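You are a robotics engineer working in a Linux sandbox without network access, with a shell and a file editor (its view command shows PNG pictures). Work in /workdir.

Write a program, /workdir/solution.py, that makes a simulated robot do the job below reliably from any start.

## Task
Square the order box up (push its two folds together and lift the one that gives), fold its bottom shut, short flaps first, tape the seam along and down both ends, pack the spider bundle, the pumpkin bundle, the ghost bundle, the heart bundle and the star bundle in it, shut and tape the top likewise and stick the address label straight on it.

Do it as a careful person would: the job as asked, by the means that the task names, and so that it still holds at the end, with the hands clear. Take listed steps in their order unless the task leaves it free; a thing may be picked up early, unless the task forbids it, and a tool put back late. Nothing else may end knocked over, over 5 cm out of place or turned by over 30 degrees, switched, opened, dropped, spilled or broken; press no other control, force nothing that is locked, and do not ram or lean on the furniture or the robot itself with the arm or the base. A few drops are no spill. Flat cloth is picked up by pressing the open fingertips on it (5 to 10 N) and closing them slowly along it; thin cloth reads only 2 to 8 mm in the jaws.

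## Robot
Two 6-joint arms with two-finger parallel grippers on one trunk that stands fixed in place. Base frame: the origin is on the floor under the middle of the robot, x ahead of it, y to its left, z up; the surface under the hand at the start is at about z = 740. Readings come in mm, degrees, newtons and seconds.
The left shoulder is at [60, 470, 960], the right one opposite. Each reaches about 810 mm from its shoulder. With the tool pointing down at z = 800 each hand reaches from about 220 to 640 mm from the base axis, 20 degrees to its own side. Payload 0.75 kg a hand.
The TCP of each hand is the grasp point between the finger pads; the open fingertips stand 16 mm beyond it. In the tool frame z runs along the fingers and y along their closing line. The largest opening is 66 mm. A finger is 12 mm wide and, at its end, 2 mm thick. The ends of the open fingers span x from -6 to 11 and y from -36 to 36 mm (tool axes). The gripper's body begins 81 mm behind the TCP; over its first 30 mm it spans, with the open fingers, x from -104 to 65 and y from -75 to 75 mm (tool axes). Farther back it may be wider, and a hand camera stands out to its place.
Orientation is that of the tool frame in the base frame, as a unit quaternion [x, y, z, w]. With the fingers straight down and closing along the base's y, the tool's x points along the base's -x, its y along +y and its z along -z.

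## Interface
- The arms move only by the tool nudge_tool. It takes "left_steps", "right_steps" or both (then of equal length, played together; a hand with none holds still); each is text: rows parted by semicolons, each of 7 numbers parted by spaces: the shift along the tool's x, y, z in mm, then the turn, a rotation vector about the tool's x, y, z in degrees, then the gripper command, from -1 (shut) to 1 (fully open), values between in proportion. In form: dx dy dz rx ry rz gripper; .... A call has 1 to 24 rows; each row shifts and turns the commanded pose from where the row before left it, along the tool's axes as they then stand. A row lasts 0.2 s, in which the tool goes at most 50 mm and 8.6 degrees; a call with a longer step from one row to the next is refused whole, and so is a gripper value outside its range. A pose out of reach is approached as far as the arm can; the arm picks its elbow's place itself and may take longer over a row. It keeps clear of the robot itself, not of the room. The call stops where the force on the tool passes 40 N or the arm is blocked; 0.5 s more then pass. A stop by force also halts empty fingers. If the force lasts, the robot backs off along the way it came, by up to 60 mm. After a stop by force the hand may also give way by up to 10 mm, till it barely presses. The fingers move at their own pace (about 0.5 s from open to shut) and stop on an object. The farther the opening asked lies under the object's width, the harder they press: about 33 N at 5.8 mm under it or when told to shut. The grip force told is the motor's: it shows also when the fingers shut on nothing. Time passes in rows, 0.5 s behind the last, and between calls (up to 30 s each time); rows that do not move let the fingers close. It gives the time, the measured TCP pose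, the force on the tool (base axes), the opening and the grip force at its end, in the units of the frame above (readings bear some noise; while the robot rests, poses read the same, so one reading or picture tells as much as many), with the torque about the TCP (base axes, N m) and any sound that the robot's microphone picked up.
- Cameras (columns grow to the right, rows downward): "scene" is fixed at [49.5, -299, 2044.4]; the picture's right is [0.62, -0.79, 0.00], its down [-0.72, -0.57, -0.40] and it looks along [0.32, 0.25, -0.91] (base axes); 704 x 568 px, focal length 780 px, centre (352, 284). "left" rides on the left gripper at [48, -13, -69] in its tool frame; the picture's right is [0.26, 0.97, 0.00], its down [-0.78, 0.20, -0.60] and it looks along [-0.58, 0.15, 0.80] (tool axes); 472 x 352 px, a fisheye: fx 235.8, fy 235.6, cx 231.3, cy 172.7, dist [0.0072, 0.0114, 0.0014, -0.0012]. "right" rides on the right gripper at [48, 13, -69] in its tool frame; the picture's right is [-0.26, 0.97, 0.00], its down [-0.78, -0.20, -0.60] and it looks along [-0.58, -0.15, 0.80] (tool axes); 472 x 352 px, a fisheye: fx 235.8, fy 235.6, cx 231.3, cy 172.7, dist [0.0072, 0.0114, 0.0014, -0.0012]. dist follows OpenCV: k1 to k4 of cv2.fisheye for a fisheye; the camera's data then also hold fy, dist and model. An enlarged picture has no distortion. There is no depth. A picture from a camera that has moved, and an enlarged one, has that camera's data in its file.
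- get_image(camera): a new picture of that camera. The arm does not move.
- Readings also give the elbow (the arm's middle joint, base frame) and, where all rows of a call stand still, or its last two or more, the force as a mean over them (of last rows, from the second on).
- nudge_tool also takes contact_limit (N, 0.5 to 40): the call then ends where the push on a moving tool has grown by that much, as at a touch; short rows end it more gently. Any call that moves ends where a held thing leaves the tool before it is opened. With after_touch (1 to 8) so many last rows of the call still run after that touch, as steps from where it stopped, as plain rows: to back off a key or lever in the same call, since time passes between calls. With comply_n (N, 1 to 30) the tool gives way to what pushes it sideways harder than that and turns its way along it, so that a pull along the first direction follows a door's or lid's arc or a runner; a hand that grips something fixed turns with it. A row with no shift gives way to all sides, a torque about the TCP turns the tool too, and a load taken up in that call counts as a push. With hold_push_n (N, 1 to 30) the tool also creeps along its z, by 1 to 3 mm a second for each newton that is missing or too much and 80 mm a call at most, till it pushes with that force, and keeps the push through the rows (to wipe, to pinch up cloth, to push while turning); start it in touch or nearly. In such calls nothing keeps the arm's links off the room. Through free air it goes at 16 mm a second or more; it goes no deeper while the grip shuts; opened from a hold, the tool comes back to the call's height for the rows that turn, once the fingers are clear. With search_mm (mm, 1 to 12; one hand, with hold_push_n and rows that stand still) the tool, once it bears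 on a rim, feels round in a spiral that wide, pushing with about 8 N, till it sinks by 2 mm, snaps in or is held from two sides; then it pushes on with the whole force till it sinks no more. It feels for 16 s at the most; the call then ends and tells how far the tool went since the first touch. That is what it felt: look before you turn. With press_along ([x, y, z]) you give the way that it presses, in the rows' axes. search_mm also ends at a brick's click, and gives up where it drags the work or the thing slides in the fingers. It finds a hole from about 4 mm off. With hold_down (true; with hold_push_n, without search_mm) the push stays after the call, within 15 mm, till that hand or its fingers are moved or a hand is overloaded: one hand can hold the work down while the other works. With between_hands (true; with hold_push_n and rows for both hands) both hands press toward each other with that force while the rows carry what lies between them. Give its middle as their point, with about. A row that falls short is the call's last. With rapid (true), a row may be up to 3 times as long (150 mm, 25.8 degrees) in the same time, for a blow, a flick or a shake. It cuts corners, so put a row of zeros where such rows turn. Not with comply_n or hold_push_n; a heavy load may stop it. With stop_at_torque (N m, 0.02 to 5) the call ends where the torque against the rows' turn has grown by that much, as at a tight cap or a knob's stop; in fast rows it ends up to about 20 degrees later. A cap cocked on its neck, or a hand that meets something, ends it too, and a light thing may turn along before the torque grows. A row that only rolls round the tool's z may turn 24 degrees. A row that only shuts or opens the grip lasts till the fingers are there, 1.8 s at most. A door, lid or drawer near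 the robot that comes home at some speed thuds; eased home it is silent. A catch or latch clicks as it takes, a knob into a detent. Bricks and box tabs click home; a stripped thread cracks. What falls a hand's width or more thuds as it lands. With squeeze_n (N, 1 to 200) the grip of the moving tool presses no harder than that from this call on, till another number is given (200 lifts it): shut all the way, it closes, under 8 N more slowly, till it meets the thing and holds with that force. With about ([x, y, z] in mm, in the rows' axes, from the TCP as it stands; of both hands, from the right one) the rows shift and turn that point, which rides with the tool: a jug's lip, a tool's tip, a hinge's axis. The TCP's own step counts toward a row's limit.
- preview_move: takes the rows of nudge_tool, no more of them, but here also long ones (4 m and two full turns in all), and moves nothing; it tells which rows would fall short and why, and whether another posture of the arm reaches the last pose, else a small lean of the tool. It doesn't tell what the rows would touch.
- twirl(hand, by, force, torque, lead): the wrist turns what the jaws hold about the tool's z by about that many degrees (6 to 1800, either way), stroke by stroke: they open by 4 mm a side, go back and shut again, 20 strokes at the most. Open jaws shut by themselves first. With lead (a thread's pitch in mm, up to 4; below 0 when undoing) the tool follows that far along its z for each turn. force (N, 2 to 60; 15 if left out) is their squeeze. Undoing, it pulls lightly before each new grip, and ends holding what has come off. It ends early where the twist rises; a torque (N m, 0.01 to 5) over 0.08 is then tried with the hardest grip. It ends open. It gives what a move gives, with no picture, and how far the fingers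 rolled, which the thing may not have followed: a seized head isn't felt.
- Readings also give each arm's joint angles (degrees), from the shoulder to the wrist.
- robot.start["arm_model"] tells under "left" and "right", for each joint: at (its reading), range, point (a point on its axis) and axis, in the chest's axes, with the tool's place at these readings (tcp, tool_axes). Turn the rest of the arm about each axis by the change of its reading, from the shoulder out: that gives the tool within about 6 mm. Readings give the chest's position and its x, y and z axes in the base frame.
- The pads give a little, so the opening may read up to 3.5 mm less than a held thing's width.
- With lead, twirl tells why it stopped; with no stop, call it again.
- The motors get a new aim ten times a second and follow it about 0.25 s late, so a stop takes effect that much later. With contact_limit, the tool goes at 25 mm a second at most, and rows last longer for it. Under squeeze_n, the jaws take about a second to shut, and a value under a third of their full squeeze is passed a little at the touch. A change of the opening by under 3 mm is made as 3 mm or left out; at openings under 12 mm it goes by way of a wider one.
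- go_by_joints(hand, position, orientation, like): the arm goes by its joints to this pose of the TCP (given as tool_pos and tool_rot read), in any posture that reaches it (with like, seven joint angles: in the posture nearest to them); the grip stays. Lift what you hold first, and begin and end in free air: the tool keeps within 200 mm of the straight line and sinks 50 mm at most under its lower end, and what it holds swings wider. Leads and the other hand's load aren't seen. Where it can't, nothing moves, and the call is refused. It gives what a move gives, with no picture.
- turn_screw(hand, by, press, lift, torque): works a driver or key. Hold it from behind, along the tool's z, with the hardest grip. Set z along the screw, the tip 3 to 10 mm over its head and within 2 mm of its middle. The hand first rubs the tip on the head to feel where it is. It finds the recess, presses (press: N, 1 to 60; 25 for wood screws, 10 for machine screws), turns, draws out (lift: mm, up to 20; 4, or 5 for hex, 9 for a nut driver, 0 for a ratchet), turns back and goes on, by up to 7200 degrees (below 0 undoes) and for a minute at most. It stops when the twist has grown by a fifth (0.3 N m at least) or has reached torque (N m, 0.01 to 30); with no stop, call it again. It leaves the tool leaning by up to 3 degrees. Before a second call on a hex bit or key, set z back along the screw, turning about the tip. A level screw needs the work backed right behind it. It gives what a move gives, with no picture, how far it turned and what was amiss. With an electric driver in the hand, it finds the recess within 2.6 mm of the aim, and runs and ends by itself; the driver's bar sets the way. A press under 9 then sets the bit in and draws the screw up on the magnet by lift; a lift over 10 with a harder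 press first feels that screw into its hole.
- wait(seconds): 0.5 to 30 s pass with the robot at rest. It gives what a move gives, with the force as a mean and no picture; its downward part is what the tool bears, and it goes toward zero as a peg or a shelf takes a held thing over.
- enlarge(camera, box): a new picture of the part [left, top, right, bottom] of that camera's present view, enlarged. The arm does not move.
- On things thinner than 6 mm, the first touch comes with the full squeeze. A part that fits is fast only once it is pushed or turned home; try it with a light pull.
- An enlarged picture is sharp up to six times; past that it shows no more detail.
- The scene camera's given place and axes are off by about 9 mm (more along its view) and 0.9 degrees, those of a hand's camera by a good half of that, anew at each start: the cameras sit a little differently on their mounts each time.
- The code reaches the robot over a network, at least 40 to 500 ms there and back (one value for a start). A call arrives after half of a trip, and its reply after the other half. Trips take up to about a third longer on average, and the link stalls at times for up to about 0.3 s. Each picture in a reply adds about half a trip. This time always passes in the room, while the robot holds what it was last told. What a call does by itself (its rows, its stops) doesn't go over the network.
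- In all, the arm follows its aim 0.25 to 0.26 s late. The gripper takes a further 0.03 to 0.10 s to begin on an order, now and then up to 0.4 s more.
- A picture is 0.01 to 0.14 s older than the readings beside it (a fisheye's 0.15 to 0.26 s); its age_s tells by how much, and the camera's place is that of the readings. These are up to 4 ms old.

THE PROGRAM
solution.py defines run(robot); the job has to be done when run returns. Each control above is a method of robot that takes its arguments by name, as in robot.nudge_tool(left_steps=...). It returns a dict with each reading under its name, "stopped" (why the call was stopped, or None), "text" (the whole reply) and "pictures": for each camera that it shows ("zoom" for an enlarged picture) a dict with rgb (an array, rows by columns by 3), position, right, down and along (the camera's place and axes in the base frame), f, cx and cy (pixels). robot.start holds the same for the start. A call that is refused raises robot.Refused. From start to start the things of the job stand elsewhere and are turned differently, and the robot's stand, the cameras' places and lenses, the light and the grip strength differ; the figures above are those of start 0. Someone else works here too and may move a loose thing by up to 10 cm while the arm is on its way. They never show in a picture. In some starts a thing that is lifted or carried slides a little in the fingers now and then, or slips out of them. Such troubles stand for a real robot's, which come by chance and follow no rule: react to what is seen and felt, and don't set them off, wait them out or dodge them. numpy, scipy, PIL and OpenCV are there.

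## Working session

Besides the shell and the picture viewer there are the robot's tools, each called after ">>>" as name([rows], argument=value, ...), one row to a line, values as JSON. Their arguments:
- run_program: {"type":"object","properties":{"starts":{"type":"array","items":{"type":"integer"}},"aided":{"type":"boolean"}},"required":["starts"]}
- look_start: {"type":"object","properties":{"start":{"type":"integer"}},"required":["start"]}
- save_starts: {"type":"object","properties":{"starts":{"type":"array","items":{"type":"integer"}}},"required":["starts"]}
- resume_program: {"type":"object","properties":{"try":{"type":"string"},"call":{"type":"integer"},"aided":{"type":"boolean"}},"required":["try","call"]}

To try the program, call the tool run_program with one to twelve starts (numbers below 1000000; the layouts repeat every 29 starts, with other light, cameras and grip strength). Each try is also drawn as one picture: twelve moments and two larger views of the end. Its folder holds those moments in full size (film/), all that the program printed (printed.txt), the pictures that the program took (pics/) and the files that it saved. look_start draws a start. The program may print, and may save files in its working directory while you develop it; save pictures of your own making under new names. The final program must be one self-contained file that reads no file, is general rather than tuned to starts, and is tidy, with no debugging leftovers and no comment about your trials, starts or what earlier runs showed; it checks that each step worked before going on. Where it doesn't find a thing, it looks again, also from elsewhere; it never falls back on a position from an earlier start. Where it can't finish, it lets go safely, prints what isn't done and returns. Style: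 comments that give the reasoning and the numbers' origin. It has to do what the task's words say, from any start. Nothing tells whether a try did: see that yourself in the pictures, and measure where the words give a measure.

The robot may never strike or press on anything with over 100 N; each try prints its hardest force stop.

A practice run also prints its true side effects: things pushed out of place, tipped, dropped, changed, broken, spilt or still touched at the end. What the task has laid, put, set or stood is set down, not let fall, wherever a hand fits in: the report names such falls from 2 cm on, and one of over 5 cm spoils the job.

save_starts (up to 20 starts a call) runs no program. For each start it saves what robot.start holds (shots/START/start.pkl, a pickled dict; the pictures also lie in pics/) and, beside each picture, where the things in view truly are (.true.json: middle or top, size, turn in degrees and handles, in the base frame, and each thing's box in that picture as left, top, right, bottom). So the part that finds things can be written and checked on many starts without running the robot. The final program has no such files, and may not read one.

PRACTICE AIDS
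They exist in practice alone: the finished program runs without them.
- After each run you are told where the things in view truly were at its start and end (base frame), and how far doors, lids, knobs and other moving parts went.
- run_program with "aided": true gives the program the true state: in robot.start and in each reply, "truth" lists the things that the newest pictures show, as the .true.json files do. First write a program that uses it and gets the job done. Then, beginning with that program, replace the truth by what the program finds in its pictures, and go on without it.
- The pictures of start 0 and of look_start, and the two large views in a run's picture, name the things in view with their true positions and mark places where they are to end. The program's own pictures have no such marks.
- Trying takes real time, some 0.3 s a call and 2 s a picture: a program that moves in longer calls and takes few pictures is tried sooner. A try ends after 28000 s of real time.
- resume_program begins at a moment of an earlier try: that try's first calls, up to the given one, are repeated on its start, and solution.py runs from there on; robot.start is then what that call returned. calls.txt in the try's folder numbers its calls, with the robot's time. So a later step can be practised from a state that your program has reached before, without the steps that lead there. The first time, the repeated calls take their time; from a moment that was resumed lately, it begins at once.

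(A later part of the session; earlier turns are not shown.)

```bash
cd /workdir; cat src/7_plan.py; cat src/3_motion.py
```

```text
# ---------------------------------------------------------------- choosing places

def both(poses):
    """A list of poses for both hands, as a path for each."""
    return {hand: [pair[hand] for pair in poses] for hand in HANDS}


def grid(*ranges):
    return np.array(list(itertools.product(*ranges)), float)


def apart(a, b):
    """How far the box's ends move from one place to another: a degree makes 2 mm."""
    return norm((a - b) * [1, 1, 2])


def rim(place, u, e, z=TABLE + 5):
    """Points along a rectangle that spans these ranges of u and e."""
    site, t = Site.of(place, z), np.linspace(0, 1, 11)[:, None]
    corners = [site.at(a, b, 0) for a, b in zip(np.repeat(u, 2), (*e, *e[::-1]))]
    return np.vstack([a + (b - a) * t for a, b in zip(corners, corners[1:] + corners[:1])])


class Planning(Looking):
    """The shoulders are 940 mm apart, so there is little table that both hands reach, and that at a slant only.
    For each stage the box is brought to where the poses of that stage have the most to spare."""

    def ease(self, poses, things=None, load=None):
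        """How well the hands do at these (hand, pose): degrees to spare in the joints, or mm to the things if fewer."""
        worst = math.inf
        for hand, pose in poses:
            q = self.rig.joints(hand, pose)
            worst = min(worst, ease_of(q))
            if q is not None and things is not None:
                middles, radii = balls(hand, q + self.rig.x[Rig.PART[hand][:6]], pose.gap or 0, load)
                worst = min(worst, (things.distance(middles[:-7]) - radii[:-7]).min())
        return worst

    def room_for_box(self, place, near):
        """How far the standing box would be from its neighbours; its middle also stays well over the table."""
        return min(near.distance(rim(place, (-114, 114), (-79, 79))).min() - 8, (place[0] - self.table_edge - 70) / 2)

    def best_place(self, ease_at, wish, *ranges, stay=False):
        """The place for the standing box where it has room and the hands do best; of good ones, the nearest to a wish.
        If it may stay, it does so wherever that is nearly as good."""
        near = self.neighbours()

        def score(place):
            return min(self.room_for_box(place, near), 14, ease_at(place, near))

        best, most = None, -math.inf
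        for place in sorted(grid(*ranges), key=lambda place: norm(place - wish)):
            far = norm(place - wish) / 30
            if min(self.room_for_box(place, near), 14) - far > most and score(place) - far > most:
                best, most = place, score(place) - far
        if stay and score(self.place) > min(score(best) - 2, 7):
            best = self.place
        say('place', ease_at.__qualname__.split('.')[1], best, 'room %.0f ease %.0f' % (self.room_for_box(best, near), ease_at(best, near)))
        return best

    def choose_stand(self, z):
        """Where to shut flaps that are hinged at height z. The left hand's reach to the far flap is what limits it."""
        def ease_at(place, near):
            top = Site.of(place, z)
            poses = [(hand, on_short_flap(top, hand, angle, off)) for hand in HANDS for angle, off in ((0, 18), (90, 0), (70, 30))]
            poses += [(hand, on_long_flap(top, hand, angle)) for hand in HANDS for angle in (10, 92)]
            poses += [('right', between_short_flaps(top, 100, 33))]
            if self.box.lying:
                poses += [('right', on_upper_flap(Site.of(place, TABLE + 140), 90, -10, -8, 0)), *astride_short_flaps(top, 8, 88).items()]
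            else:
                poses += by_short_flaps(top, 40, False).items()
            return min(self.ease(poses, near), *(self.long_flap_slant(top, hand)[1] for hand in HANDS))

        return self.best_place(ease_at, [355, -105, -38], range(310, 421, 10), range(-180, -39, 10), range(-56, -20, 7))

    def long_flap_slant(self, top, hand):
        """The slant at which a finger best lies over that hand's long flap, and how well the hand does then."""
        usual = 32 if hand == 'left' else 25
        ease = {slant: self.ease([(hand, over_long_flap(top, hand, angle, slant=slant)) for angle in (0, 45)])
                for slant in ((usual,) if hand == 'left' else range(usual, 47, 7))}
        slant = max(ease, key=lambda slant: min(ease[slant], 12) - (slant - usual) / 7)
        return slant, ease[slant] - (slant - usual) / 2

    def choose_taping(self):
        """Where to tape. The right hand's reach to the left end, with the gun laid back, is what limits it.
        That arm is weak when it is nearly straight, so it has to be able to get 20 mm farther."""
        def ease_at(place, near):
            top = Site.of(place, self.top.c[2])
            points = (150, 30), (140, -52, -6), (-135, 10, 66), (-135, -52, 66), (-215, -10, 20)
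            gun = [('right', with_roller(top, HANGING, *point)) for point in points]
            gun += [('right', with_roller(top.moved(20 * top.e), HANGING, -142, 0, 64))]
            hands = [('left', beside_seam(top, 0)), ('left', across_seam(top, 0)), *at_corners(top.moved(-35 * Z), out=20).items()]
            return min(self.ease(gun, near, gun_balls(HANGING)), self.ease(hands, near))

        return self.best_place(ease_at, [375, -110, -28], range(325, 436, 10), range(-180, -49, 10), range(-49, -6, 7), stay=True)

    def choose_packing(self, stay=False):
        """Only the left hand reaches the board, and only the right one gets into the box at all the leans needed.
        So the box needs a place on the right, and beside it a spot where the bundles change hands. Gives both."""
        near, upright = self.neighbours(), Box.upright()

        def box_score(place):
            room = self.room_for_box(place, near)
            poses = [*by_short_flaps(Site.of(place, TABLE + 91)).items()]
            poses += [('right', in_slot(place, bundle).moved(up * Z)) for bundle in BUNDLES for up in (0, 190)]
            return min(room, self.ease(poses)) if room > -10 else room - 50

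        def at_spot(hand, spot, flip=0):
            return hand, at_bundle(Site.of(spot + [0, 0, flip], TABLE + BUNDLE_HEIGHT), PACKING_LEAN)

        spots = []
        for spot in grid(range(300, 461, 20), range(-120, 81, 20), range(0, 360, 30)):
            room = min(near.distance(np.array([*spot[:2], TABLE + 5])) - 48, spot[0] - self.table_edge - 50)
            poses = [at_spot('right', spot), max((at_spot('left', spot, flip) for flip in (0, 180)), key=lambda pose: self.ease([pose]))]
            if self.ease(poses) > -50:
                hands = [balls(hand, self.rig.joints(hand, pose), OPEN) for hand, pose in poses]
                hands += [(middles - 75 * pose.R[:, 2], radii) for (middles, radii), (_, pose) in zip(hands, poses)]
                spots.append((min(room, self.ease(poses, near)), spot, *map(np.concatenate, zip(*hands))))
        scores, spots, middles, radii = map(np.array, zip(*sorted(spots, key=lambda spot: -spot[0])[:150]))

        def with_spot(place):
            score = box_score(place)
            if score < -10:
                return score, place, spots[0]
            panels = upright.panels(place)
            free = np.min([scores, (panels.distance(middles) - radii).min(1) - 14, panels.distance(level(spots) + (TABLE + 20) * Z) - 50], axis=0)
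            return min(score, free.max()), place, spots[free.argmax()]

        best = max(map(with_spot, grid(range(320, 461, 20), range(-290, -149, 20), range(-120, -49, 10))),
                   key=lambda found: min(found[0], 12) - norm(found[1] - [390, -200, -90]) / 40)
        if stay and with_spot(self.place)[0] > min(best[0] - 3, 5):
            best = with_spot(self.place)
        say('packing', best)
        return best[1:]

    def choose_landing(self, packing):
        """Where to land the box that is turned over: at the place for packing, if the hands get there."""
        def ease_at(place, near):
            path = turning_over(self.place, place)[26:]
            poses = [at_corners(*step) for step in path] + [at_corners(*path[-1], out=35)]
            if not all(self.arm[hand].reaches(*way, degrees=0) for hand, way in both(poses).items()):
                return -50
            carrying = self.ease(by_short_flaps(Site.of(place, TABLE + 91), 30, False).items())
            return min(self.ease([item for pair in poses[-2:] for item in pair.items()], near) + 11, carrying + 4)

        return self.best_place(ease_at, packing, range(320, 461, 20), range(-290, -109, 20), range(-120, -49, 10))

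    def choose_labelling(self):
        """Where the right hand can lay the label and the left one rub it on, with the way to the feeder free."""
        def ease_at(place, near):
            top = Site.of(place, self.top.c[2])
            label = label_site(top)
            poses = [('right', pinching(label, *point)) for point in ((-36, 3), (-20, 70), (-75, 15))]
            poses += [('left', on_label(label, u, e)) for u in (-50, 50) for e in (-22, 22)]
            poses += at_corners(top.moved(-35 * Z), out=20).items()
            fetching = [('right', pinching(Site.of(self.label, LABEL_HEIGHT), u, 0, gap=30)) for u in (-36, -65)]
            return min(self.ease(poses, near), self.ease(fetching, self.box.panels(place)))

        return self.best_place(ease_at, self.place, range(325, 436, 10), range(-180, -29, 10), range(-70, -20, 7), stay=True)

    def flap_slant(self, place, stand):
        """The slant at which the right hand best takes the lying tube by its flap, and how well it does."""
        middle, near = Site.of(place, TABLE + CARD + HALF_WIDE), self.neighbours()
        ease = {slant: self.ease([('right', pose) for pose in (
            on_upper_flap(middle, 0, -20, DIP, slant), on_upper_flap(middle, 0, 30, DIP, slant),
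            *(standing_up(place, stand, slant, t) for t in (0.3, 0.6, 1)))], near) for slant in (0, 15, 30)}
        slant = max(ease, key=lambda slant: min(ease[slant], 8) - slant / 100)
        return slant, ease[slant]

    def way_to_room(self, stand):
        """Places through which the flat box can slide to where the hands do better at it; None if it may stay."""
        near, old = self.neighbours(), self.place

        def room(place):
            return near.distance(rim(place, (-112, 262), (-122, 122))).min()

        def score(place, floor=-math.inf):
            """The slower tests are left out once it is below the floor."""
            flat, least = Site.of(place, TABLE), 10
            # The left wall leans out over the neighbours while it is bent past square.
            for test in (lambda: (flat.at(HALF_WIDE, 0, 0)[0] - self.table_edge - 100) / 2, lambda: room(place) - 4,
                         lambda: near.distance(rim(place, (-185, -184), (-122, 122), TABLE + 45)).min() - 4,
                         lambda: self.ease([*((hand, at_fold(flat, hand, 15, 3)) for hand in HANDS), ('right', at_rising_fold(flat, 135, 5))], near),
                         lambda: self.flap_slant(place, stand)[1]):
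                if least > floor:
                    least = min(least, test())
            return least

        best, most = None, score(old) + 2
        middle = Site.of(old, 0).at(HALF_WIDE, 0, 0)
        places = [np.array([*(middle + [dx, dy, 0] - HALF_WIDE * heading(yaw))[:2], yaw])
                  for dx, dy, yaw in grid(range(-90, 91, 15), range(-75, 76, 15), range(-126, -73, 6))] if most < 6 else []
        for place in sorted(places, key=lambda place: apart(place, old)):
            far, way = apart(place, old) / 60, np.linspace(old, place, 9)
            worth = score(place, most + far) - far
            if worth > most and min(map(room, way)) > min(room(old) - 1, 3):
                best, most = way, worth
        say('room', old, score(old), None if best is None else (best[-1], score(best[-1])))
        return best

    def dragging(self, hand, way):
        """Where that hand best presses to slide the flat box along a way, as (u, e, lean): near its end of the box
        and upright, if it reaches."""
        def worth(u, e, lean):
            poses = [(hand, on_flat_box(place, hand, u, e, lean).moved(up * Z)) for place in way[::4] for up in (0, 90)]
            return min(self.ease(poses), self.ease(poses[::2], self.neighbours()), 7) - lean / 20 - abs(u - HALF_WIDE + 140 * SIDE[hand]) / 60

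        spots = ((-85, -20, 50), (0, -95)) if hand == 'left' else ((215,), (0,))
        return max(grid(*spots, range(0, 41, 5)), key=lambda how: worth(*how))

    def gun_twist(self, place):
        """The least twist of the hand against the handle that keeps the wrist off the end of its roll."""
        for twist in (0, 4, -4, 8, -8, 12, -12):
            poses = [at_handle(place, up, twist) for up in (110, 0, 250)] + [laying_gun(place, HANG, twist)]
            if self.arm['right'].reaches(*poses, degrees=4):
                return twist
        return 0


# ---------------------------------------------------------------- moving

# The joints are soft. From comparing commands with readings: each stays behind its command by a dead band
# (degrees), sags under the arm's weight (degrees), and gives way to a load by its stiffness (N m / rad).
DEAD_BAND = np.array([0.13, 0.92, 0.5, 0.2, 0.2, 0.35])
SAG = np.array([0.0, 0.85, 0.3, 0.0, 0.1, 0.0])
STIFFNESS = np.array([150.0, 265.0, 170.0, 70.0, 40.0, 12.0])
# Corners of a finger (tool axes, from the tip of its pad), to tell where it shows in its own camera.
FINGER_HULL = np.array([[x, y, z] for z, xs, back in ((1, (-7, 7), 4), (-46, (-9, 24), 22), (-64, (-10, 31), 42), (-101, (-12, 42), 50))
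                        for x in xs for y in (-1, back)], float)
# A hand camera's place, and the middle of what it sees past the fingers (tool axes, from the fingertips).
CAMERA = {hand: (np.array([48, -13 * side, -85]), unit([-0.4, 0.1 * side, 0.9])) for hand, side in SIDE.items()}


class Row(NamedTuple):
    """One step of an arm: the pose meant, its joint readings, the lead over friction, and the pose commanded."""
    aim: Pose
    joints: np.ndarray
    lead: np.ndarray
    command: Pose


class Arm:
    def __init__(self, hand, rig, reply):
        self.hand, self.rig = hand, rig
        self.carry(None)
        self.read(reply)
        self.restart(self.width)

    def carry(self, load, way_back=None, contact=ZERO):
        """Balls round what the hand holds, the poses that would lay it down again, and the point that it pushes with.
        Balls and point are in the tool's axes, from the fingertips."""
        self.load, self.way_back, self.contact = load, way_back, contact

    def read(self, reply):
        R = Rotation.from_quat(reply[self.hand + '_tool_rot']).as_matrix()
        q = np.delete(np.array(reply[self.hand + '_joint angles'], float), 2)
        # The pose is told more finely than the joints.
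        fine = inverse(self.hand, Pose(reply[self.hand + '_tool_pos'] + TIP * R[:, 2], R))
        self.q = fine if fine is not None and np.abs(fine - q).max() < 0.3 else q
        self.width = reply[self.hand + '_width']
        self.force = np.array(reply[self.hand + '_wrist_force'], float)

    def restart(self, gap, sag=SAG):
        """Take the command, which is never told, to be what holds the arm where it is."""
        self.sag = SAG.copy()
        self.row = Row(self.pose.but(gap=gap), self.q, np.zeros(6), forward(self.hand, self.q - sag))

    @property
    def pose(self):
        return self.rig.tool(self.hand, self.q)

    @property
    def point(self):
        """Where the point is that it pushes with."""
        return self.pose.p + self.pose.R @ self.contact

    @property
    def aim(self):
        """The last pose asked for, by the newest estimate of the rig."""
        return self.rig.tool(self.hand, self.row.joints).but(gap=self.row.aim.gap, push=self.row.aim.push)

    def balls(self, q=None, gap=None, bare=False):
        return balls(self.hand, (self.q if q is None else q) + self.rig.x[Rig.PART[self.hand][:6]],
                     self.row.aim.gap if gap is None else gap, None if bare else self.load)

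    def reaches(self, *poses, degrees=5):
        joints = [self.rig.joints(self.hand, pose) for pose in poses]
        return all(spare(q) > degrees for q in joints) and (np.abs(np.diff(joints, axis=0)) < 120).all()

    def posture(self, pose):
        """The joint readings for a pose. Where the arm falls a little short, the hand leans about its contact."""
        for deg in range(16):
            leaned = [pose.R @ turn(deg * heading(way)) for way in range(0, 360 if deg else 1, 20)]
            postures = [self.rig.joints(self.hand, Pose(pose.p + (pose.R - R) @ self.contact, R)) for R in leaned]
            q = max(postures, key=ease_of)
            if spare(q) > 2:
                lean_log(self.hand, deg, pose)
                return q
        raise OutOfReach(f'the {self.hand} hand cannot get to {pose.p.round()}')

    def gets_to(self, pose):
        try:
            return self.posture(pose) is not None
        except OutOfReach:
            return False

    def row_to(self, aim, last, q=None):
        """Command beyond the aim by the dead band, against the sag, and by what the push will bend the arm."""
        q = self.posture(aim) if q is None else q
        if np.abs(q - last.joints).max() > 90:
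            raise OutOfReach(f'the {self.hand} hand cannot turn on to {aim.p.round()}')
        lead = np.clip(last.lead + 8 * (q - last.joints), -DEAD_BAND, DEAD_BAND)
        _, _, p, R = links(self.hand, q + 0.01 * np.eye(7, 6))
        point = p + R @ self.contact
        torque = (point[:6] - point[6]) @ aim.push / 1000 / math.radians(0.01)
        return Row(aim, q, lead, forward(self.hand, q + lead - self.sag + np.degrees(torque / STIFFNESS)))

    def learn(self):
        """After a move through free air, what is left between aim and reading is sag. Over 10 N, something is in the way."""
        lag = self.pose.p - self.aim.p
        if self.force @ lag < 10 * norm(lag):
            self.sag = self.sag + 0.8 * (self.q - self.row.joints)
        if np.abs(self.sag - SAG).max() > 3.5:
            self.restart(self.row.aim.gap)


class Stopped(Trouble):
    """The robot ended a call early, by force or because something left the fingers."""


class Motion:
    """Both arms, moved in true coordinates."""

    def __init__(self, robot, rig):
        self.robot, self.rig = robot, rig
        self.arm = {hand: Arm(hand, rig, robot.start) for hand in HANDS}
        self.overview = View('scene', robot.start['pictures']['scene'])
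        self.random = np.random.default_rng(0)
        self.heard = ''

    def call(self, name, **arguments):
        try:
            reply = getattr(self.robot, name)(**arguments)
        except self.robot.Refused as refusal:
            for arm in self.arm.values():
                arm.restart(arm.row.aim.gap)
            raise Trouble(f'a call was refused: {refusal}') from refusal
        self.heard += reply.get('heard') or ''
        if 'left_tool_pos' in reply:
            for arm in self.arm.values():
                arm.read(reply)
        return reply

    def go(self, mm=25, deg=6, rest=0, touching=False, **paths):
        """Move one hand or both in straight lines through a pose or a list of poses, by so many mm and degrees a row."""
        paths = {hand: [path] if isinstance(path, Pose) else path for hand, path in paths.items()}
        rows = {hand: [self.arm[hand].row._replace(aim=self.arm[hand].aim)] for hand in paths}
        for goals in zip(*paths.values()):
            starts = [rows[hand][-1].aim for hand in paths]
            # A push grows by 5 N a row at the most.
            n = max(max(a.steps_to(b, mm, deg), math.ceil(norm(b.push - a.push) / 5)) for a, b in zip(starts, goals))
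            for hand, a, b in zip(paths, starts, goals):
                for k in range(1, n + 1):
                    rows[hand].append(self.arm[hand].row_to(a.toward(b, k / n), rows[hand][-1]))
        self.play({hand: path[1:] + path[-1:] * rest for hand, path in rows.items()}, touching)

    def play(self, paths, touching):
        """Send rows, split where a step would pass the robot's limits of 50 mm and 8.6 degrees."""
        steps, last = [], {hand: self.arm[hand].row for hand in paths}
        for rows in zip(*paths.values()):
            n = max(last[hand].command.steps_to(row.command, 45, 8.4) for hand, row in zip(paths, rows))
            steps += [{hand: row._replace(command=last[hand].command.toward(row.command, k / n))
                       for hand, row in zip(paths, rows)} for k in range(1, n + 1)]
            last = steps[-1]
        for first in range(0, len(steps), 24):
            text = {hand: [] for hand in paths}
            for step in steps[first:first + 24]:
                for hand, row in step.items():
                    a, b = self.arm[hand].row.command, row.command
                    shift = a.R.T @ (b.p - a.p - TIP * (b.R[:, 2] - a.R[:, 2]))
                    grip = np.clip(2 * row.aim.gap / OPEN - 1, -1, 1)
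                    text[hand].append(' '.join(f'{v:.3f}' for v in (*shift, *turn_of(a.R.T @ b.R), grip)))
                    self.arm[hand].row = row
            reply = self.call('nudge_tool', **{hand + '_steps': '; '.join(rows) for hand, rows in text.items()})
            if reply['stopped']:
                for hand in paths:
                    self.arm[hand].restart(self.arm[hand].row.aim.gap, sag=0)
                raise Stopped(reply['stopped'])
        if not touching:
            for hand in paths:
                self.arm[hand].learn()

    def settle(self, *hands, mm=1.5):
        """Take up what the last move through free air has left over. A joint that went too far backs off and comes
        again from the same side: turning it round would bring in its friction twice, and that is not known so well."""
        for _ in range(3):
            paths = {}
            for arm in (self.arm[hand] for hand in hands):
                if norm(arm.pose.p - arm.aim.p) > mm:
                    row, need = arm.row._replace(aim=arm.aim), arm.row.joints - arm.q
                    over = (row.lead * need < 0) & (np.abs(row.lead) > 0.7 * DEAD_BAND)
                    row = row._replace(lead=np.where(over, row.lead, np.clip(row.lead + 8 * need, -DEAD_BAND, DEAD_BAND)))
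                    back = arm.row_to(row.aim, row, row.joints - 0.3 * over * np.sign(row.lead))
                    paths[arm.hand] = [back, back, *[arm.row_to(row.aim, back, row.joints)] * 2]
            if paths:
                self.play(paths, False)

    def feel_down(self, **poses):
        """From these poses, lower the hands by small steps until each bears on something. Friction alone shows as 3 N."""
        for _ in range(9):
            self.go(mm=4, touching=True, **poses)
            poses = {hand: pose.moved(-2.5 * Z) for hand, pose in poses.items() if self.arm[hand].force[2] < 8}
            if not poses:
                return
        raise Trouble('the fingers meet nothing')

    def lag(self, *hands):
        """How far these hands are from their aims, at the most."""
        return max(norm(self.arm[hand].pose.p - self.arm[hand].aim.p) for hand in hands)

    def grip(self, **gaps):
        """Open or shut, and give the fingers their half second and the 0.4 s by which they may start late."""
        self.go(rest=3, touching=True, **{hand: self.arm[hand].aim.but(gap=gap) for hand, gap in gaps.items()})

    def clearances(self, hand, q, things, gap=None):
        """For each posture, the gaps from the arm to each of the things and, last, to the other arm."""
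        middles, radii = self.arm[hand].balls(q, gap)
        others, other_radii = self.arm['right' if hand == 'left' else 'left'].balls()
        between = (norm(middles[..., None, :] - others) - other_radii).min(-1, keepdims=True) - 15
        return (np.concatenate([things.distances(middles), between], axis=-1) - radii[:, None])[..., :-3, :].min(-2)

    def route(self, hand, goal, things, gap):
        """Joint postures from here to the goal that keep clear of the things: straight, else by one or two random stops."""
        start = self.arm[hand].row.joints
        ends = self.clearances(hand, np.array([start, goal]), things, gap)

        def line(a, b):
            return np.linspace(a, b, int(np.abs((b - a) / [2, 2, 2.5, 4, 4, 5]).max()) + 2)[1:]

        def clear(path, margin):
            """The margin is kept to each thing, but near the ends no more than these have to it."""
            away = [np.abs((path - end) * [1, 1, 1, 0.4, 0.5, 0.2]).max(1, keepdims=True) for end in (start, goal)]
            need = np.minimum(margin, np.minimum(ends[0] - 3 + away[0], ends[1] - 3 + away[1]))
            return (self.clearances(hand, path, things, gap) > need).all()

        def by(*stops):
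            points = [start, *stops, goal]
            return np.vstack([line(a, b) for a, b in zip(points, points[1:])])

        def stop(near, scale):
            raised = near + scale * (self.random.normal(size=6) * [15, 10, 12, 20, 15, 20] + [0, -12, -8, 0, 0, 0])
            return np.clip(raised, RANGE[:, 0] + 5, RANGE[:, 1] - 5)

        if clear(by(), 25):
            return by()
        for scale, margin in ((0.4, 25), (0.7, 25), (1, 25), (1.5, 25), (0.5, 12), (1, 12), (2, 12), (0.7, 3), (1.5, 3)):
            tries = [by(stop(start + (goal - start) * self.random.random(), scale)) for _ in range(25)]
            tries += [by(stop(start, scale), stop(goal, scale)) for _ in range(25)]
            for path in sorted(tries, key=len):
                if clear(path, margin):
                    if margin < 25: log('  margin', margin)
                    return path
        raise OutOfReach(f'the {hand} hand finds no free way')

    def travel(self, hand, pose, things, pace=2):
        """Go to a pose by the joints, round the things. The path has a posture every 2 degrees; pace of them make a row."""
        arm = self.arm[hand]
        gap = arm.row.aim.gap if pose.gap is None else pose.gap
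        rows = [arm.row]
        for q in self.route(hand, arm.posture(pose), things, max(gap, arm.row.aim.gap))[::-pace][::-1]:
            rows.append(arm.row_to(self.rig.tool(hand, q).but(gap=gap), rows[-1], q))
        self.play({hand: rows[1:] + rows[-1:]}, False)

    def vantage(self, hand, target, distance, things, wish=None, steep=40):
        """A free pose whose camera looks down on the target, at least so steeply.

        Of many drawn by lot it takes the one nearest to the wished wrist angles, else to the present posture.
        """
        camera, sight = CAMERA[hand]
        found = []
        for R in Rotation.random(3000, random_state=1).as_matrix():
            if (R @ sight)[2] < -sin(steep) and R[2, 2] < -0.3:
                pose = Pose(target - R @ (camera + distance * sight), R, OPEN)
                q = self.rig.joints(hand, pose)
                if spare(q) > 8:
                    cost = norm((q - self.arm[hand].q) * [2, 2, 2, 1, 1, 0.6]) if wish is None else norm(q[3:] - wish)
                    found.append((cost, q, pose))
        for _, q, pose in sorted(found, key=lambda item: item[0]):
            if self.clearances(hand, q, things, OPEN).min() > 30:
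                return pose
        raise OutOfReach(f'the {hand} hand finds no place to look at {target.round()} from')

    def view(self, camera, around=None, masked=HANDS, bare=False):
        """A picture, with the robot's parts masked out and, unless bare, what it carries.
        Around a point, the scene camera's is enlarged to 520 mm."""
        if camera == 'scene' and around is not None:
            whole = self.overview
            middle = whole.pixels(around, self.rig.eye(whole))
            half = 260 * whole.focal[0] / norm(around - whole.told.p) * np.array([1, 0.81])
            middle = np.clip(middle, half, whole.free.shape[::-1] - half)
            reply = self.call('enlarge', camera=camera, box=[round(v) for v in (*(middle - half), *(middle + half))])
        else:
            reply = self.call('get_image', camera=camera)
        view = View(camera, next(iter(reply['pictures'].values())))
        if camera != 'scene':
            arm = self.arm[camera]
            view.joints, read = arm.q, forward(camera, arm.q)
            view.play = 0.06 * norm(arm.aim.push)       # under a push the links flex beyond what the motors tell
            for side in (-1, 1):
                corners = (FINGER_HULL + [0, arm.width / 2, 0]) * [1, side, 1]
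                edges = corners[:, None, None] + (corners[None, :, None] - corners[:, None, None]) * np.linspace(0, 1, 6)[:, None]
                view.hide(read.p + edges.reshape(-1, 3) @ read.R.T, 13)
            if arm.load is not None:
                view.hide_balls(read.p + arm.load[:, :3] @ read.R.T, arm.load[:, 3] + 8)
            view.free[view.rays(np.stack(np.indices(view.free.shape)[::-1], axis=-1)) @ view.told.R[:, 2] < cos(58)] = 0
        view.eye = self.rig.eye(view)
        for hand in set(masked) - {camera}:
            middles, radii = self.arm[hand].balls(bare=bare)
            view.hide_balls(middles, radii + 14)
        return view
```

```bash
cd /workdir; f(){ awk -v a=$2 -v b=$3 '$1>=a && $1<=b' runs/083_start$1/log.txt | grep -E "press |roll \(|gunfit|place|heard|STOP" | grep -v "!!" | cut -c1-170; }; echo 126; f 126 165 241; echo; f 126 345 431 | grep -E "press|gunfit"; echo 137; f 137 200 292
```

```text
126
178 gunfit True 168 0.61 [  6.4  -2.3 -13.   -0.5   5.1  -4.5]
181 gunfit True 93 0.77 [-1.2  0.4 -0.6 -2.3  0.3  0.4]
183 roll (135.5, -54, -6, 0) [135.5   7.6 -54.4] [ 0.  -0.4  0.3] 0 
184 press 1 (-57, -42) [142.2   2.3 -49.1] [-3.   2.9  5.3] F4  
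185 press 1 (-57, -42) [141.6   5.8 -43.3] [-6.   3.8  6.2] F6  rip
186 press 1 (-42, -7) [140.7   6.2  -8.1] [-9.   4.3  7. ] F5  rip
188 roll (127.5, 28, 8, 0) [125.7   8.8  29.7] [ 4.4 -1.5  4.5] 0 
189 roll (95, 28, 8, 0) [94.4  6.6 27.6] [ 4.8 -1.2  4.8] 0 
191 gunfit True 111 0.69 [ 1.  -0.3  1.2  0.6  0.5 -1.7]
194 roll (95, 12.0, 8, 7) [95.2  4.8 12.6] [7.3 8.2 4.8] 1 
195 roll (56, 12.0, 8, 7) [60.4  6.9 12.5] [4.3 8.2 4.8] 0 
200 roll (16, 12.0, 8, 7) [17.5  6.3 12.4] [3.3 8.7 4.8] 0 
202 roll (-24, 12.0, 12, 7) [-27.2   7.2  12.6] [6.7 6.5 4.8] 1 
203 roll (-62, 12.0, 18, 7) [-60.5   7.3  12.6] [5.6 6.3 4.8] 1 
205 roll (-101, 12.0, 26, 7) [-103.5    8.8   12.5] [8.1 2.9 4.8] 1 
207 roll (-108, 30, 42, 0) [-110.9   10.6   29.9] [12.9  3.2  7.3] 0 
209 roll (-139.5, 22, 62, 0) [-139.1    9.3   18.7] [10.9  3.8 14. ] 0 
210 roll (-139.5, -10, 64, 0) [-138.9   10.5  -11.3] [10.5  3.5 15. ] 0 
212 press -1 (-9, -24) [-129.8    7.5  -27. ] [13.5  5.2 17. ] F-5  
213 press -1 (-9, -24) [-129.3   10.7  -24.9] [16.5  4.7 17.7] F-4  
214 press -1 (-9, -24) [-128.7   10.7  -26.4] [19.5  4.2 19.3] F-6  
215 press -1 (-9, -24) [-126.9   10.4  -27.1] [22.5  3.9 21.5] F-6  rip, rip
216 press -1 (-24, -56) [-122.7   11.1  -51. ] [25.5  3.2 18. ] F-5  
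217 press -1 (-24, -56) [-122.6   11.   -55.9] [28.5  2.5 17.9] F-6  
218 press -1 (-24, -56) [-121.3    9.8  -56.8] [31.5  2.6 18.5] F-6  
222 roll (-155.5, -50, 30, 0) [-154.4    8.9  -50.6] [12.6  3.7  8.8] 0 
224 roll (-225.5, -10, 20, 0) [-227.    10.9   -8.9] [12.2  1.9  4.9] 0 
225 roll (-195.5, 70, 8, 0) [-194.1    8.7   67.4] [11.3  2.8  6.7] 0 

366 gunfit True 98 0.76 [ 3.4 -1.6 -4.9 -0.6  2.1 -2.4]
369 gunfit True 99 0.76 [ 0.9 -0.4 -0.3 -0.6 -0.2  0.1]
373 press 1 (-57, -42) [137.5  -2.  -53.4] [-5.5  0.4  2.5] F4  
374 press 1 (-57, -42) [136.7   0.2 -44.6] [-8.5  1.7  4.2] F4  
375 press 1 (-57, -42) [136.4   0.3 -44.5] [-11.5   2.9   6. ] F5  rip
376 press 1 (-42, -7) [135.3   0.3  -8.8] [-14.5   4.1   7.2] F5  rip
381 gunfit True 119 0.66 [ 0.7 -0.2  1.   1.5  0.2  0.3]
404 press -1 (-9, -24) [-126.5    3.   -26.1] [10.8  6.5 22.5] F-4  
405 press -1 (-9, -24) [-126.6    4.8  -27.6] [13.8  6.6 25. ] F-5  
406 press -1 (-9, -24) [-125.2    4.1  -23.3] [16.8  7.2 24.5] F-6  
407 press -1 (-9, -24) [-124.5    5.1  -24.3] [19.8  7.2 24.7] F-5  
408 press -1 (-9, -24) [-122.8    4.   -26.2] [22.8  7.9 26.2] F-8  rip
409 press -1 (-24, -56) [-122.1    6.3  -51.9] [25.8  7.  23.3] F-6  rip
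137
204 place choose_taping [ 339.5 -100.5  -34.7] room 16 ease 18
226 gunfit False 178 0.54 [-1.4 -3.8  3.  -1.3 -1.2 -0.1]
229 gunfit False 173 0.57 [ 0.  -0.7  0.4 -0.5 -0.  -0.5]
234 roll (135.5, -54, -6, 0) [135.7   7.3 -58.1] [-0.4 -2.1  5.8] 0 
235 press 1 (-57, -42) [144.4   0.3 -45.8] [-3.4  2.6  8.4] F4  
236 press 1 (-57, -42) [141.    3.7 -38.8] [-6.4  4.9  6.1] F5  rip
237 press 1 (-42, -7) [138.6   9.5  -5.2] [-9.4  3.1  4.8] F4  
238 press 1 (-42, -7) [137.1   6.8  -9.4] [-12.4   3.3   6.5] F4  
239 press 1 (-42, -7) [136.7   8.8  -4.4] [-15.4   2.    4.7] F5  
241 roll (127.5, 28, 8, 0) [127.4   8.5  27.9] [-0.1 -1.   7. ] 0 
242 roll (95, 28, 8, 0) [93.   8.  28.6] [ 1.3 -1.7  6.6] 0 
244 gunfit True 351 0.66 [ 0.3  0.9  4.5 -1.2 -3.9  0.1]
247 roll (95, 12.0, 8, 7) [95.8  5.6 13.1] [2.8 9.2 6.6] 1 
249 roll (56, 12.0, 8, 7) [57.7  7.1 13.7] [-2.3  8.7  6.6] 2 
254 roll (16, 12.0, 8, 7) [15.4  5.6 14. ] [-1.9  9.7  6.6] 2 
255 roll (-24, 12.0, 12, 7) [-24.    7.1  13.1] [-1.9  9.6  6.6] 1 
256 roll (-62, 12.0, 18, 7) [-62.6   9.   13. ] [-1.5  8.2  6.6] 1 
257 roll (-101, 12.0, 26, 7) [-103.9    9.    12. ] [0.5 6.8 6.6] 0 
260 roll (-108, 30, 42, 0) [-106.8    9.3   29.4] [ 3.1  2.4 13. ] 0 
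264 roll (-139.5, 22, 62, 0) [-140.3   11.8   27.7] [ 1.7 -1.2 11.6] 0 
265 roll (-139.5, -10, 64, 0) [-139.9    9.7   -9.8] [ 1.9 -1.  11.5] 0 
267 press -1 (-9, -24) [-135.6    8.6  -35.1] [ 4.9  0.  19.3] F-10  rip
268 press -1 (-24, -56) [-132.4    9.6  -53.1] [ 7.9  0.3 17.2] F-3  rip
273 roll (-155.5, -50, 30, 0) [-153.7    9.9  -49.2] [3.7 4.8 5.6] 0 
274 roll (-225.5, -10, 20, 0) [-224.8   10.4   -7.1] [3.2 4.5 3.6] 0 
276 roll (-195.5, 70, 8, 0) [-195.2   12.5   70.6] [3.9 0.1 6.1] 0 
```

```bash
cd /workdir; f(){ awk -v a=$2 -v b=$3 '$1>=a && $1<=b' runs/083_start$1/log.txt | grep -E "press |gunfit|place|heard|STOP|tape \[" | grep -v "!!" | cut -c1-130; }; f 137 293 490; echo; f 137 780 1080; echo 126; f 126 255 333;  echo 143;  f 143 170 264; echo 139; f 139 180 270
```

```text
302 place choose_taping [ 339.  -100.4  -35.2] room 15 ease 18
326 gunfit True 172 0.65 [ 0.6 -3.6  2.2  0.5  4.3  0.7]
329 gunfit False 183 0.51 [-0.2  0.3  0.4 -0.6  0.  -0.6]
335 press 1 (-57, -42) [144.    7.5 -45.4] [-4.7  2.7  6.2] F5  rip
336 press 1 (-42, -7) [142.3  12.8  -6.3] [-7.7  2.8  5.8] F4  
337 press 1 (-42, -7) [137.6  12.   -8.1] [-10.7   3.4   6.5] F4  
338 press 1 (-42, -7) [136.2  12.3  -8.6] [-13.7   3.9   7.6] F6  
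344 gunfit False 245 0.40 [-2.4  1.1  4.9 -4.5 -6.2 -2.4]
366 press -1 (-9, -24) [-136.5   13.   -30.9] [ 5.9  2.5 16. ] F-7  rip
367 press -1 (-24, -56) [-134.2   16.5  -55.6] [ 8.9  2.2 15.7] F-5  rip
390 tape [9. 9. 9. 9. 9. 9. 9. 9.]
390 tape [-1.  0.  0.  0.  0.  4.  3.  5.]
390 tape [8. 8. 8. 8. 8. 8. 8. 8. 7. 7. 7. 7. 7. 7. 7. 7. 8. 8. 8. 8. 9. 8. 8. 8. 9.]
400 place choose_taping [340.2 -99.7 -34.8] room 16 ease 18
424 gunfit True 166 0.63 [ 0.3 -2.1  0.2  0.7  5.  -0. ]
427 gunfit False 180 0.51 [ 0.  -0.6  0.7 -0.8  0.2 -0.5]
431 press 1 (-57, -42) [143.5  -5.5 -54.7] [-4.1  4.   4.3] F5  
432 press 1 (-57, -42) [141.7  -0.4 -40.5] [-7.1  5.7  3.3] F4  rip
433 press 1 (-42, -7) [137.8   3.2 -11.8] [-10.1   4.8   6.7] F4  
434 press 1 (-42, -7) [135.7   2.3  -6.2] [-13.1   4.6   6.1] F5  
435 press 1 (-42, -7) [135.4   0.7  -7.2] [-16.1   5.5   6.2] F6  
440 gunfit False 315 0.57 [-2.   0.5  4.  -2.9 -6.  -0.5]
461 press -1 (-9, -24) [-135.     2.8  -36.2] [ 3.1  4.1 15.9] F-9  rip
462 press -1 (-24, -56) [-132.6    5.8  -50.3] [ 6.1  3.5 11.9] F-6  rip
482 tape [9. 9. 9. 9. 9. 9. 9. 9.]
482 tape [4. 4. 4. 4. 3. 4. 4. 4.]
482 tape [8. 8. 8. 8. 7. 7. 7. 7. 7. 7. 7. 7. 7. 7. 7. 7. 7. 8. 8. 8. 8. 8. 8. 9. 9.]
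483 place choose_landing [ 420. -170.  -90.] room 56 ease 25

807 gunfit True 213 0.69 [ 0.5 -4.3  0.6 -0.8  5.6  0. ]
810 gunfit False 167 0.58 [ 0.4 -0.1 -0.5 -0.2 -0.2 -0.4]
813 press 1 (-57, -42) [144.8  -0.4 -52.2] [-3.2  4.6  5.9] F4  rip
814 press 1 (-42, -7) [140.4   5.   -9.7] [-6.2  6.   7.8] F4  
815 press 1 (-42, -7) [137.4   5.9  -7.9] [-9.2  6.8  8.4] F6  
816 press 1 (-42, -7) [136.3   7.1  -7.4] [-12.2   6.7   8.7] F4  
821 gunfit False 388 0.58 [-3.9  0.7  5.9 -5.  -7.2 -2.2]
844 press -1 (-9, -24) [-137.9    8.   -31.1] [ 0.3 10.  15.2] F-8  rip
845 press -1 (-24, -56) [-135.2   12.5  -52.8] [ 3.3  8.3 13. ] F-7  rip
867 tape [7. 6. 6. 6. 5. 5. 5. 5.]
867 tape [0. 0. 0. 0. 2. 6. 6. 6.]
867 tape [9. 8. 8. 8. 8. 8. 7. 7. 7. 7. 7. 7. 8. 8. 8. 7. 8. 8. 8. 9. 9. 8. 9. 9. 9.]
877 place choose_taping [ 403.1 -107.9  -34.5] room 47 ease 11
903 gunfit False 239 0.17 [-6.  -0.8 19.1  0.9  4.3  3.1]
906 gunfit False 262 0.11 [ 3.7 -1.2 10.9 -0.6 -2.4 -0.1]
909 press 1 (-57, -42) [141.7   9.2 -50.7] [-4.1  4.   4.5] F4  
910 press 1 (-57, -42) [140.2  13.4 -41.8] [-7.1  3.7  4.4] F4  
911 press 1 (-57, -42) [137.9   9.8 -47.1] [-10.1   5.9   8. ] F5  
912 press 1 (-57, -42) [136.4  13.4 -41. ] [-13.1   5.6   7.3] F5  
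913 press 1 (-57, -42) [133.4  13.2 -42.3] [-16.1   5.5   7.4] F5  
914 press 1 (-57, -42) [132.1  10.4 -41.6] [-19.1   7.3   7.2] F6  
915 press 1 (-57, -42) [128.4  14.8 -39.2] [-22.1   6.1   5.2] F5  
916 press 1 (-57, -42) [126.9  13.5 -45.4] [-25.1   5.7   7.6] F6  
917 press 1 (-57, -42) [125.2  11.5 -41.8] [-28.1   6.8   7.4] F7  
918 press 1 (-42, -7) [123.6  14.1  -6.8] [-31.1   6.    7.3] F7  
919 press 1 (-42, -7) [123.1  12.3  -7.2] [-34.1   6.5   7.4] F7  
920 press 1 (-42, -7) [121.2  12.6  -7.3] [-37.1   6.8   7.6] F8  
926 gunfit False 156 0.13 [-4.   0.1 -2.7 -1.4 -4.8  1.3]
957 press -1 (-9, -24) [-137.8   14.8  -32. ] [ 8.3  5.9 13.9] F-7  rip
958 press -1 (-24, -56) [-137.4   16.4  -55.4] [11.3  5.7 13.5] F-6  snap, rip
981 tape [7. 7. 6. 6. 5. 5. 5. 5.]
981 tape [ 0.  0.  0. -0.  5.  6.  5.  6.]
981 tape [9. 8. 8. 8. 8. 8. 7. 7. 7. 7. 7. 7. 7. 8. 8. 8. 8. 8. 9. 8. 8. 8. 8. 9. 9.]
991 place choose_taping [ 402.1 -107.   -34.1] room 47 ease 10
1015 gunfit False 209 0.59 [-0.2 -6.7  1.6  0.7 -1.5 -0.9]
1018 gunfit False 175 0.51 [-0.   0.1  0.  -1.7  0.1  1. ]
1022 press 1 (-57, -42) [143.3  -6.  -55.4] [-6.1  4.5  5.6] F6  rip
1023 press 1 (-42, -7) [139.4   2.3 -10.3] [-9.1  4.3  8. ] F5  rip, snap, rip
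1028 gunfit True 390 0.68 [ 1.2  0.2  2.4  0.6 -0.5  0.9]
1049 press -1 (-9, -24) [-135.3    1.9  -28.3] [ 8.2  5.  12.7] F-5  rip
1050 press -1 (-24, -56) [-134.1    4.8  -55.1] [11.2  5.1 12. ] F-5  rip
1073 tape [7. 7. 6. 6. 6. 5. 5. 5.]
1073 tape [4. 3. 3. 3. 5. 5. 5. 5.]
1073 tape [9. 8. 8. 8. 8. 8. 8. 7. 7. 7. 7. 8. 7. 7. 8. 8. 8. 8. 8. 8. 9. 9. 8. 9. 9.]
1074 place choose_labelling [385. -90. -56.] room 38 ease 14
126
272 gunfit False 196 0.56 [  7.   -2.3 -12.5   0.4   5.1  -4.2]
275 gunfit True 95 0.75 [ 0.2 -0.1  1.5 -2.9 -0.   0.1]
278 press 1 (-57, -42) [143.1   7.6 -49.3] [-3.9  3.9  3.5] F6  rip
279 press 1 (-42, -7) [142.8  10.  -11.8] [-6.9  6.   6.9] F5  rip
284 gunfit True 138 0.67 [ 1.6 -0.3  1.2 -0.1  0.6 -1.3]
304 press -1 (-9, -24) [-128.4   15.2  -28.6] [10.6  7.  18.5] F-3  
305 press -1 (-9, -24) [-128.2   15.8  -21.8] [13.6  7.1 16.9] F-3  
306 press -1 (-9, -24) [-127.2   15.6  -27.7] [16.6  7.3 19.5] F-6  rip
307 press -1 (-24, -56) [-126.6   17.   -53.5] [19.6  6.6 17.8] F-5  
308 press -1 (-24, -56) [-120.5   15.9  -54.6] [22.6  6.7 16.8] F-5  
309 press -1 (-24, -56) [-120.2   16.1  -56.5] [25.6  6.6 17.1] F-6  
333 tape [ 9.  9.  9.  9.  9.  0. -0.  0.]
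333 tape [4. 4. 4. 4. 4. 4. 4. 4.]
333 tape [7. 8. 8. 8. 8. 8. 8. 8. 8. 7. 8. 7. 7. 7. 7. 7. 7. 7. 7. 8. 8. 8. 8. 8. 8.]
143
200 gunfit False 167 0.54 [-7.1  1.  -2.9 -0.1  1.5 -0.2]
203 gunfit True 196 0.61 [ 0.8 -0.5  1.  -0.1  0.2 -0. ]
206 press 1 (-57, -42) [138.3   1.1 -50.8] [-3.5  3.8  4.8] F4  
207 press 1 (-57, -42) [136.6   7.4 -41.8] [-6.5  3.5  4.7] F3  
208 press 1 (-57, -42) [134.7   5.9 -45.7] [-9.5  4.3  7.3] F4  
209 press 1 (-57, -42) [132.1   6.9 -44.1] [-12.5   4.4   8.8] F4  
210 press 1 (-57, -42) [131.    4.8 -40.8] [-15.5   5.9   7.9] F4  rip
211 press 1 (-42, -7) [129.3   9.1  -3.6] [-18.5   4.5   5.5] F4  rip
216 gunfit False 195 0.55 [ 2.5 -0.5  1.2  0.2  0.5  0.2]
236 press -1 (-9, -24) [-131.9    9.2  -26.4] [ 8.9  2.9 12. ] F-4  
237 press -1 (-9, -24) [-129.4   10.7  -23.1] [11.9  2.4 11.4] F-3  
238 press -1 (-9, -24) [-127.4    7.5  -30.8] [14.9  4.1 16.2] F-7  rip
239 press -1 (-24, -56) [-124.6   11.4  -52.5] [17.9  3.1 13.8] F-4  rip
263 tape [9. 8. 9. 8. 9. 1. 0. 0.]
263 tape [6. 4. 4. 4. 4. 4. 3. 4.]
263 tape [6. 8. 8. 8. 7. 7. 7. 7. 7. 7. 7. 7. 7. 8. 8. 8. 8. 8. 8. 9. 8. 9. 8. 8. 9.]
139
181 gunfit False 214 0.00 [0. 0. 0. 0. 0. 0.]
184 press 1 (-57, -42) [123.9   5.9 -46.5] [-3.9  0.2  3.6] F-0  
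185 press 1 (-57, -42) [121.3   8.5 -41.5] [-6.9 -0.8  3.2] F1  
186 press 1 (-57, -42) [118.7   7.4 -43.5] [-9.9 -1.1  4.2] F-1  
187 press 1 (-57, -42) [114.8   6.  -41.2] [-12.9  -0.4   3.7] F1  
188 press 1 (-57, -42) [111.2   8.8 -41.3] [-15.9  -1.7   3.2] F-1  
189 press 1 (-57, -42) [109.3   5.6 -43.9] [-18.9  -0.7   4.5] F-0  
190 press 1 (-57, -42) [106.6   7.5 -41.2] [-21.9  -1.    3.9] F-0  
191 press 1 (-57, -42) [101.8   6.5 -42.7] [-24.9  -0.7   4.4] F0  
192 press 1 (-57, -42) [ 99.5   8.3 -39.9] [-27.9  -1.6   2.9] F-0  
193 press 1 (-42, -7) [93.7  7.8 -8.2] [-30.9  -2.1   3.8] F-1  
194 press 1 (-42, -7) [93.2  7.7 -5.5] [-33.9  -2.7   2.7] F-1  
195 press 1 (-42, -7) [89.6  7.  -7.3] [-36.9  -2.7   2.9] F-0  
199 gunfit False 218 0.00 [0. 0. 0. 0. 0. 0.]
234 press -1 (-9, -24) [-124.8    9.2  -25.4] [11.1  0.1 12.5] F-2  
235 press -1 (-9, -24) [-122.8    8.9  -24.2] [14.1  0.9 12.6] F-3  
236 press -1 (-9, -24) [-120.8   11.4  -23.2] [17.1 -0.1 12. ] F-1  
237 press -1 (-9, -24) [-115.6    8.5  -26.9] [20.1  1.  14. ] F-3  
238 press -1 (-9, -24) [-114.3   10.   -21.3] [23.1  1.  12.1] F-1  
239 press -1 (-9, -24) [-110.6    9.7  -22.8] [26.1  1.2 11.3] F-1  
240 press -1 (-9, -24) [-106.1    9.9  -23.5] [29.1  1.3 11. ] F-2  
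241 press -1 (-9, -24) [-102.6   10.   -24.4] [32.1  1.3 11.2] F-2  
242 press -1 (-9, -24) [-100.6    9.4  -24.1] [35.1  1.7 11.3] F-2  
243 press -1 (-24, -56) [-96.   10.1 -51.5] [38.1  1.7  8.2] F-3  
244 press -1 (-24, -56) [-93.3   9.8 -54.6] [41.1  1.8  7.2] F-1  
245 press -1 (-24, -56) [-89.2  11.9 -56. ] [44.1  0.5  7.2] F-1  
268 tape [-0. -0. -0.  0.  0.  0.  0.  0.]
268 tape [ 0.  0. -0.  0. -0.  0. -0.  0.]
268 tape [-0. -0. -0.  0.  0.  0.  0.  1.  4.  4.  3.  3.  4.  4.  4.  1.  1.  1.  0.  1.  0.  0.  0.  0. -0.]
```

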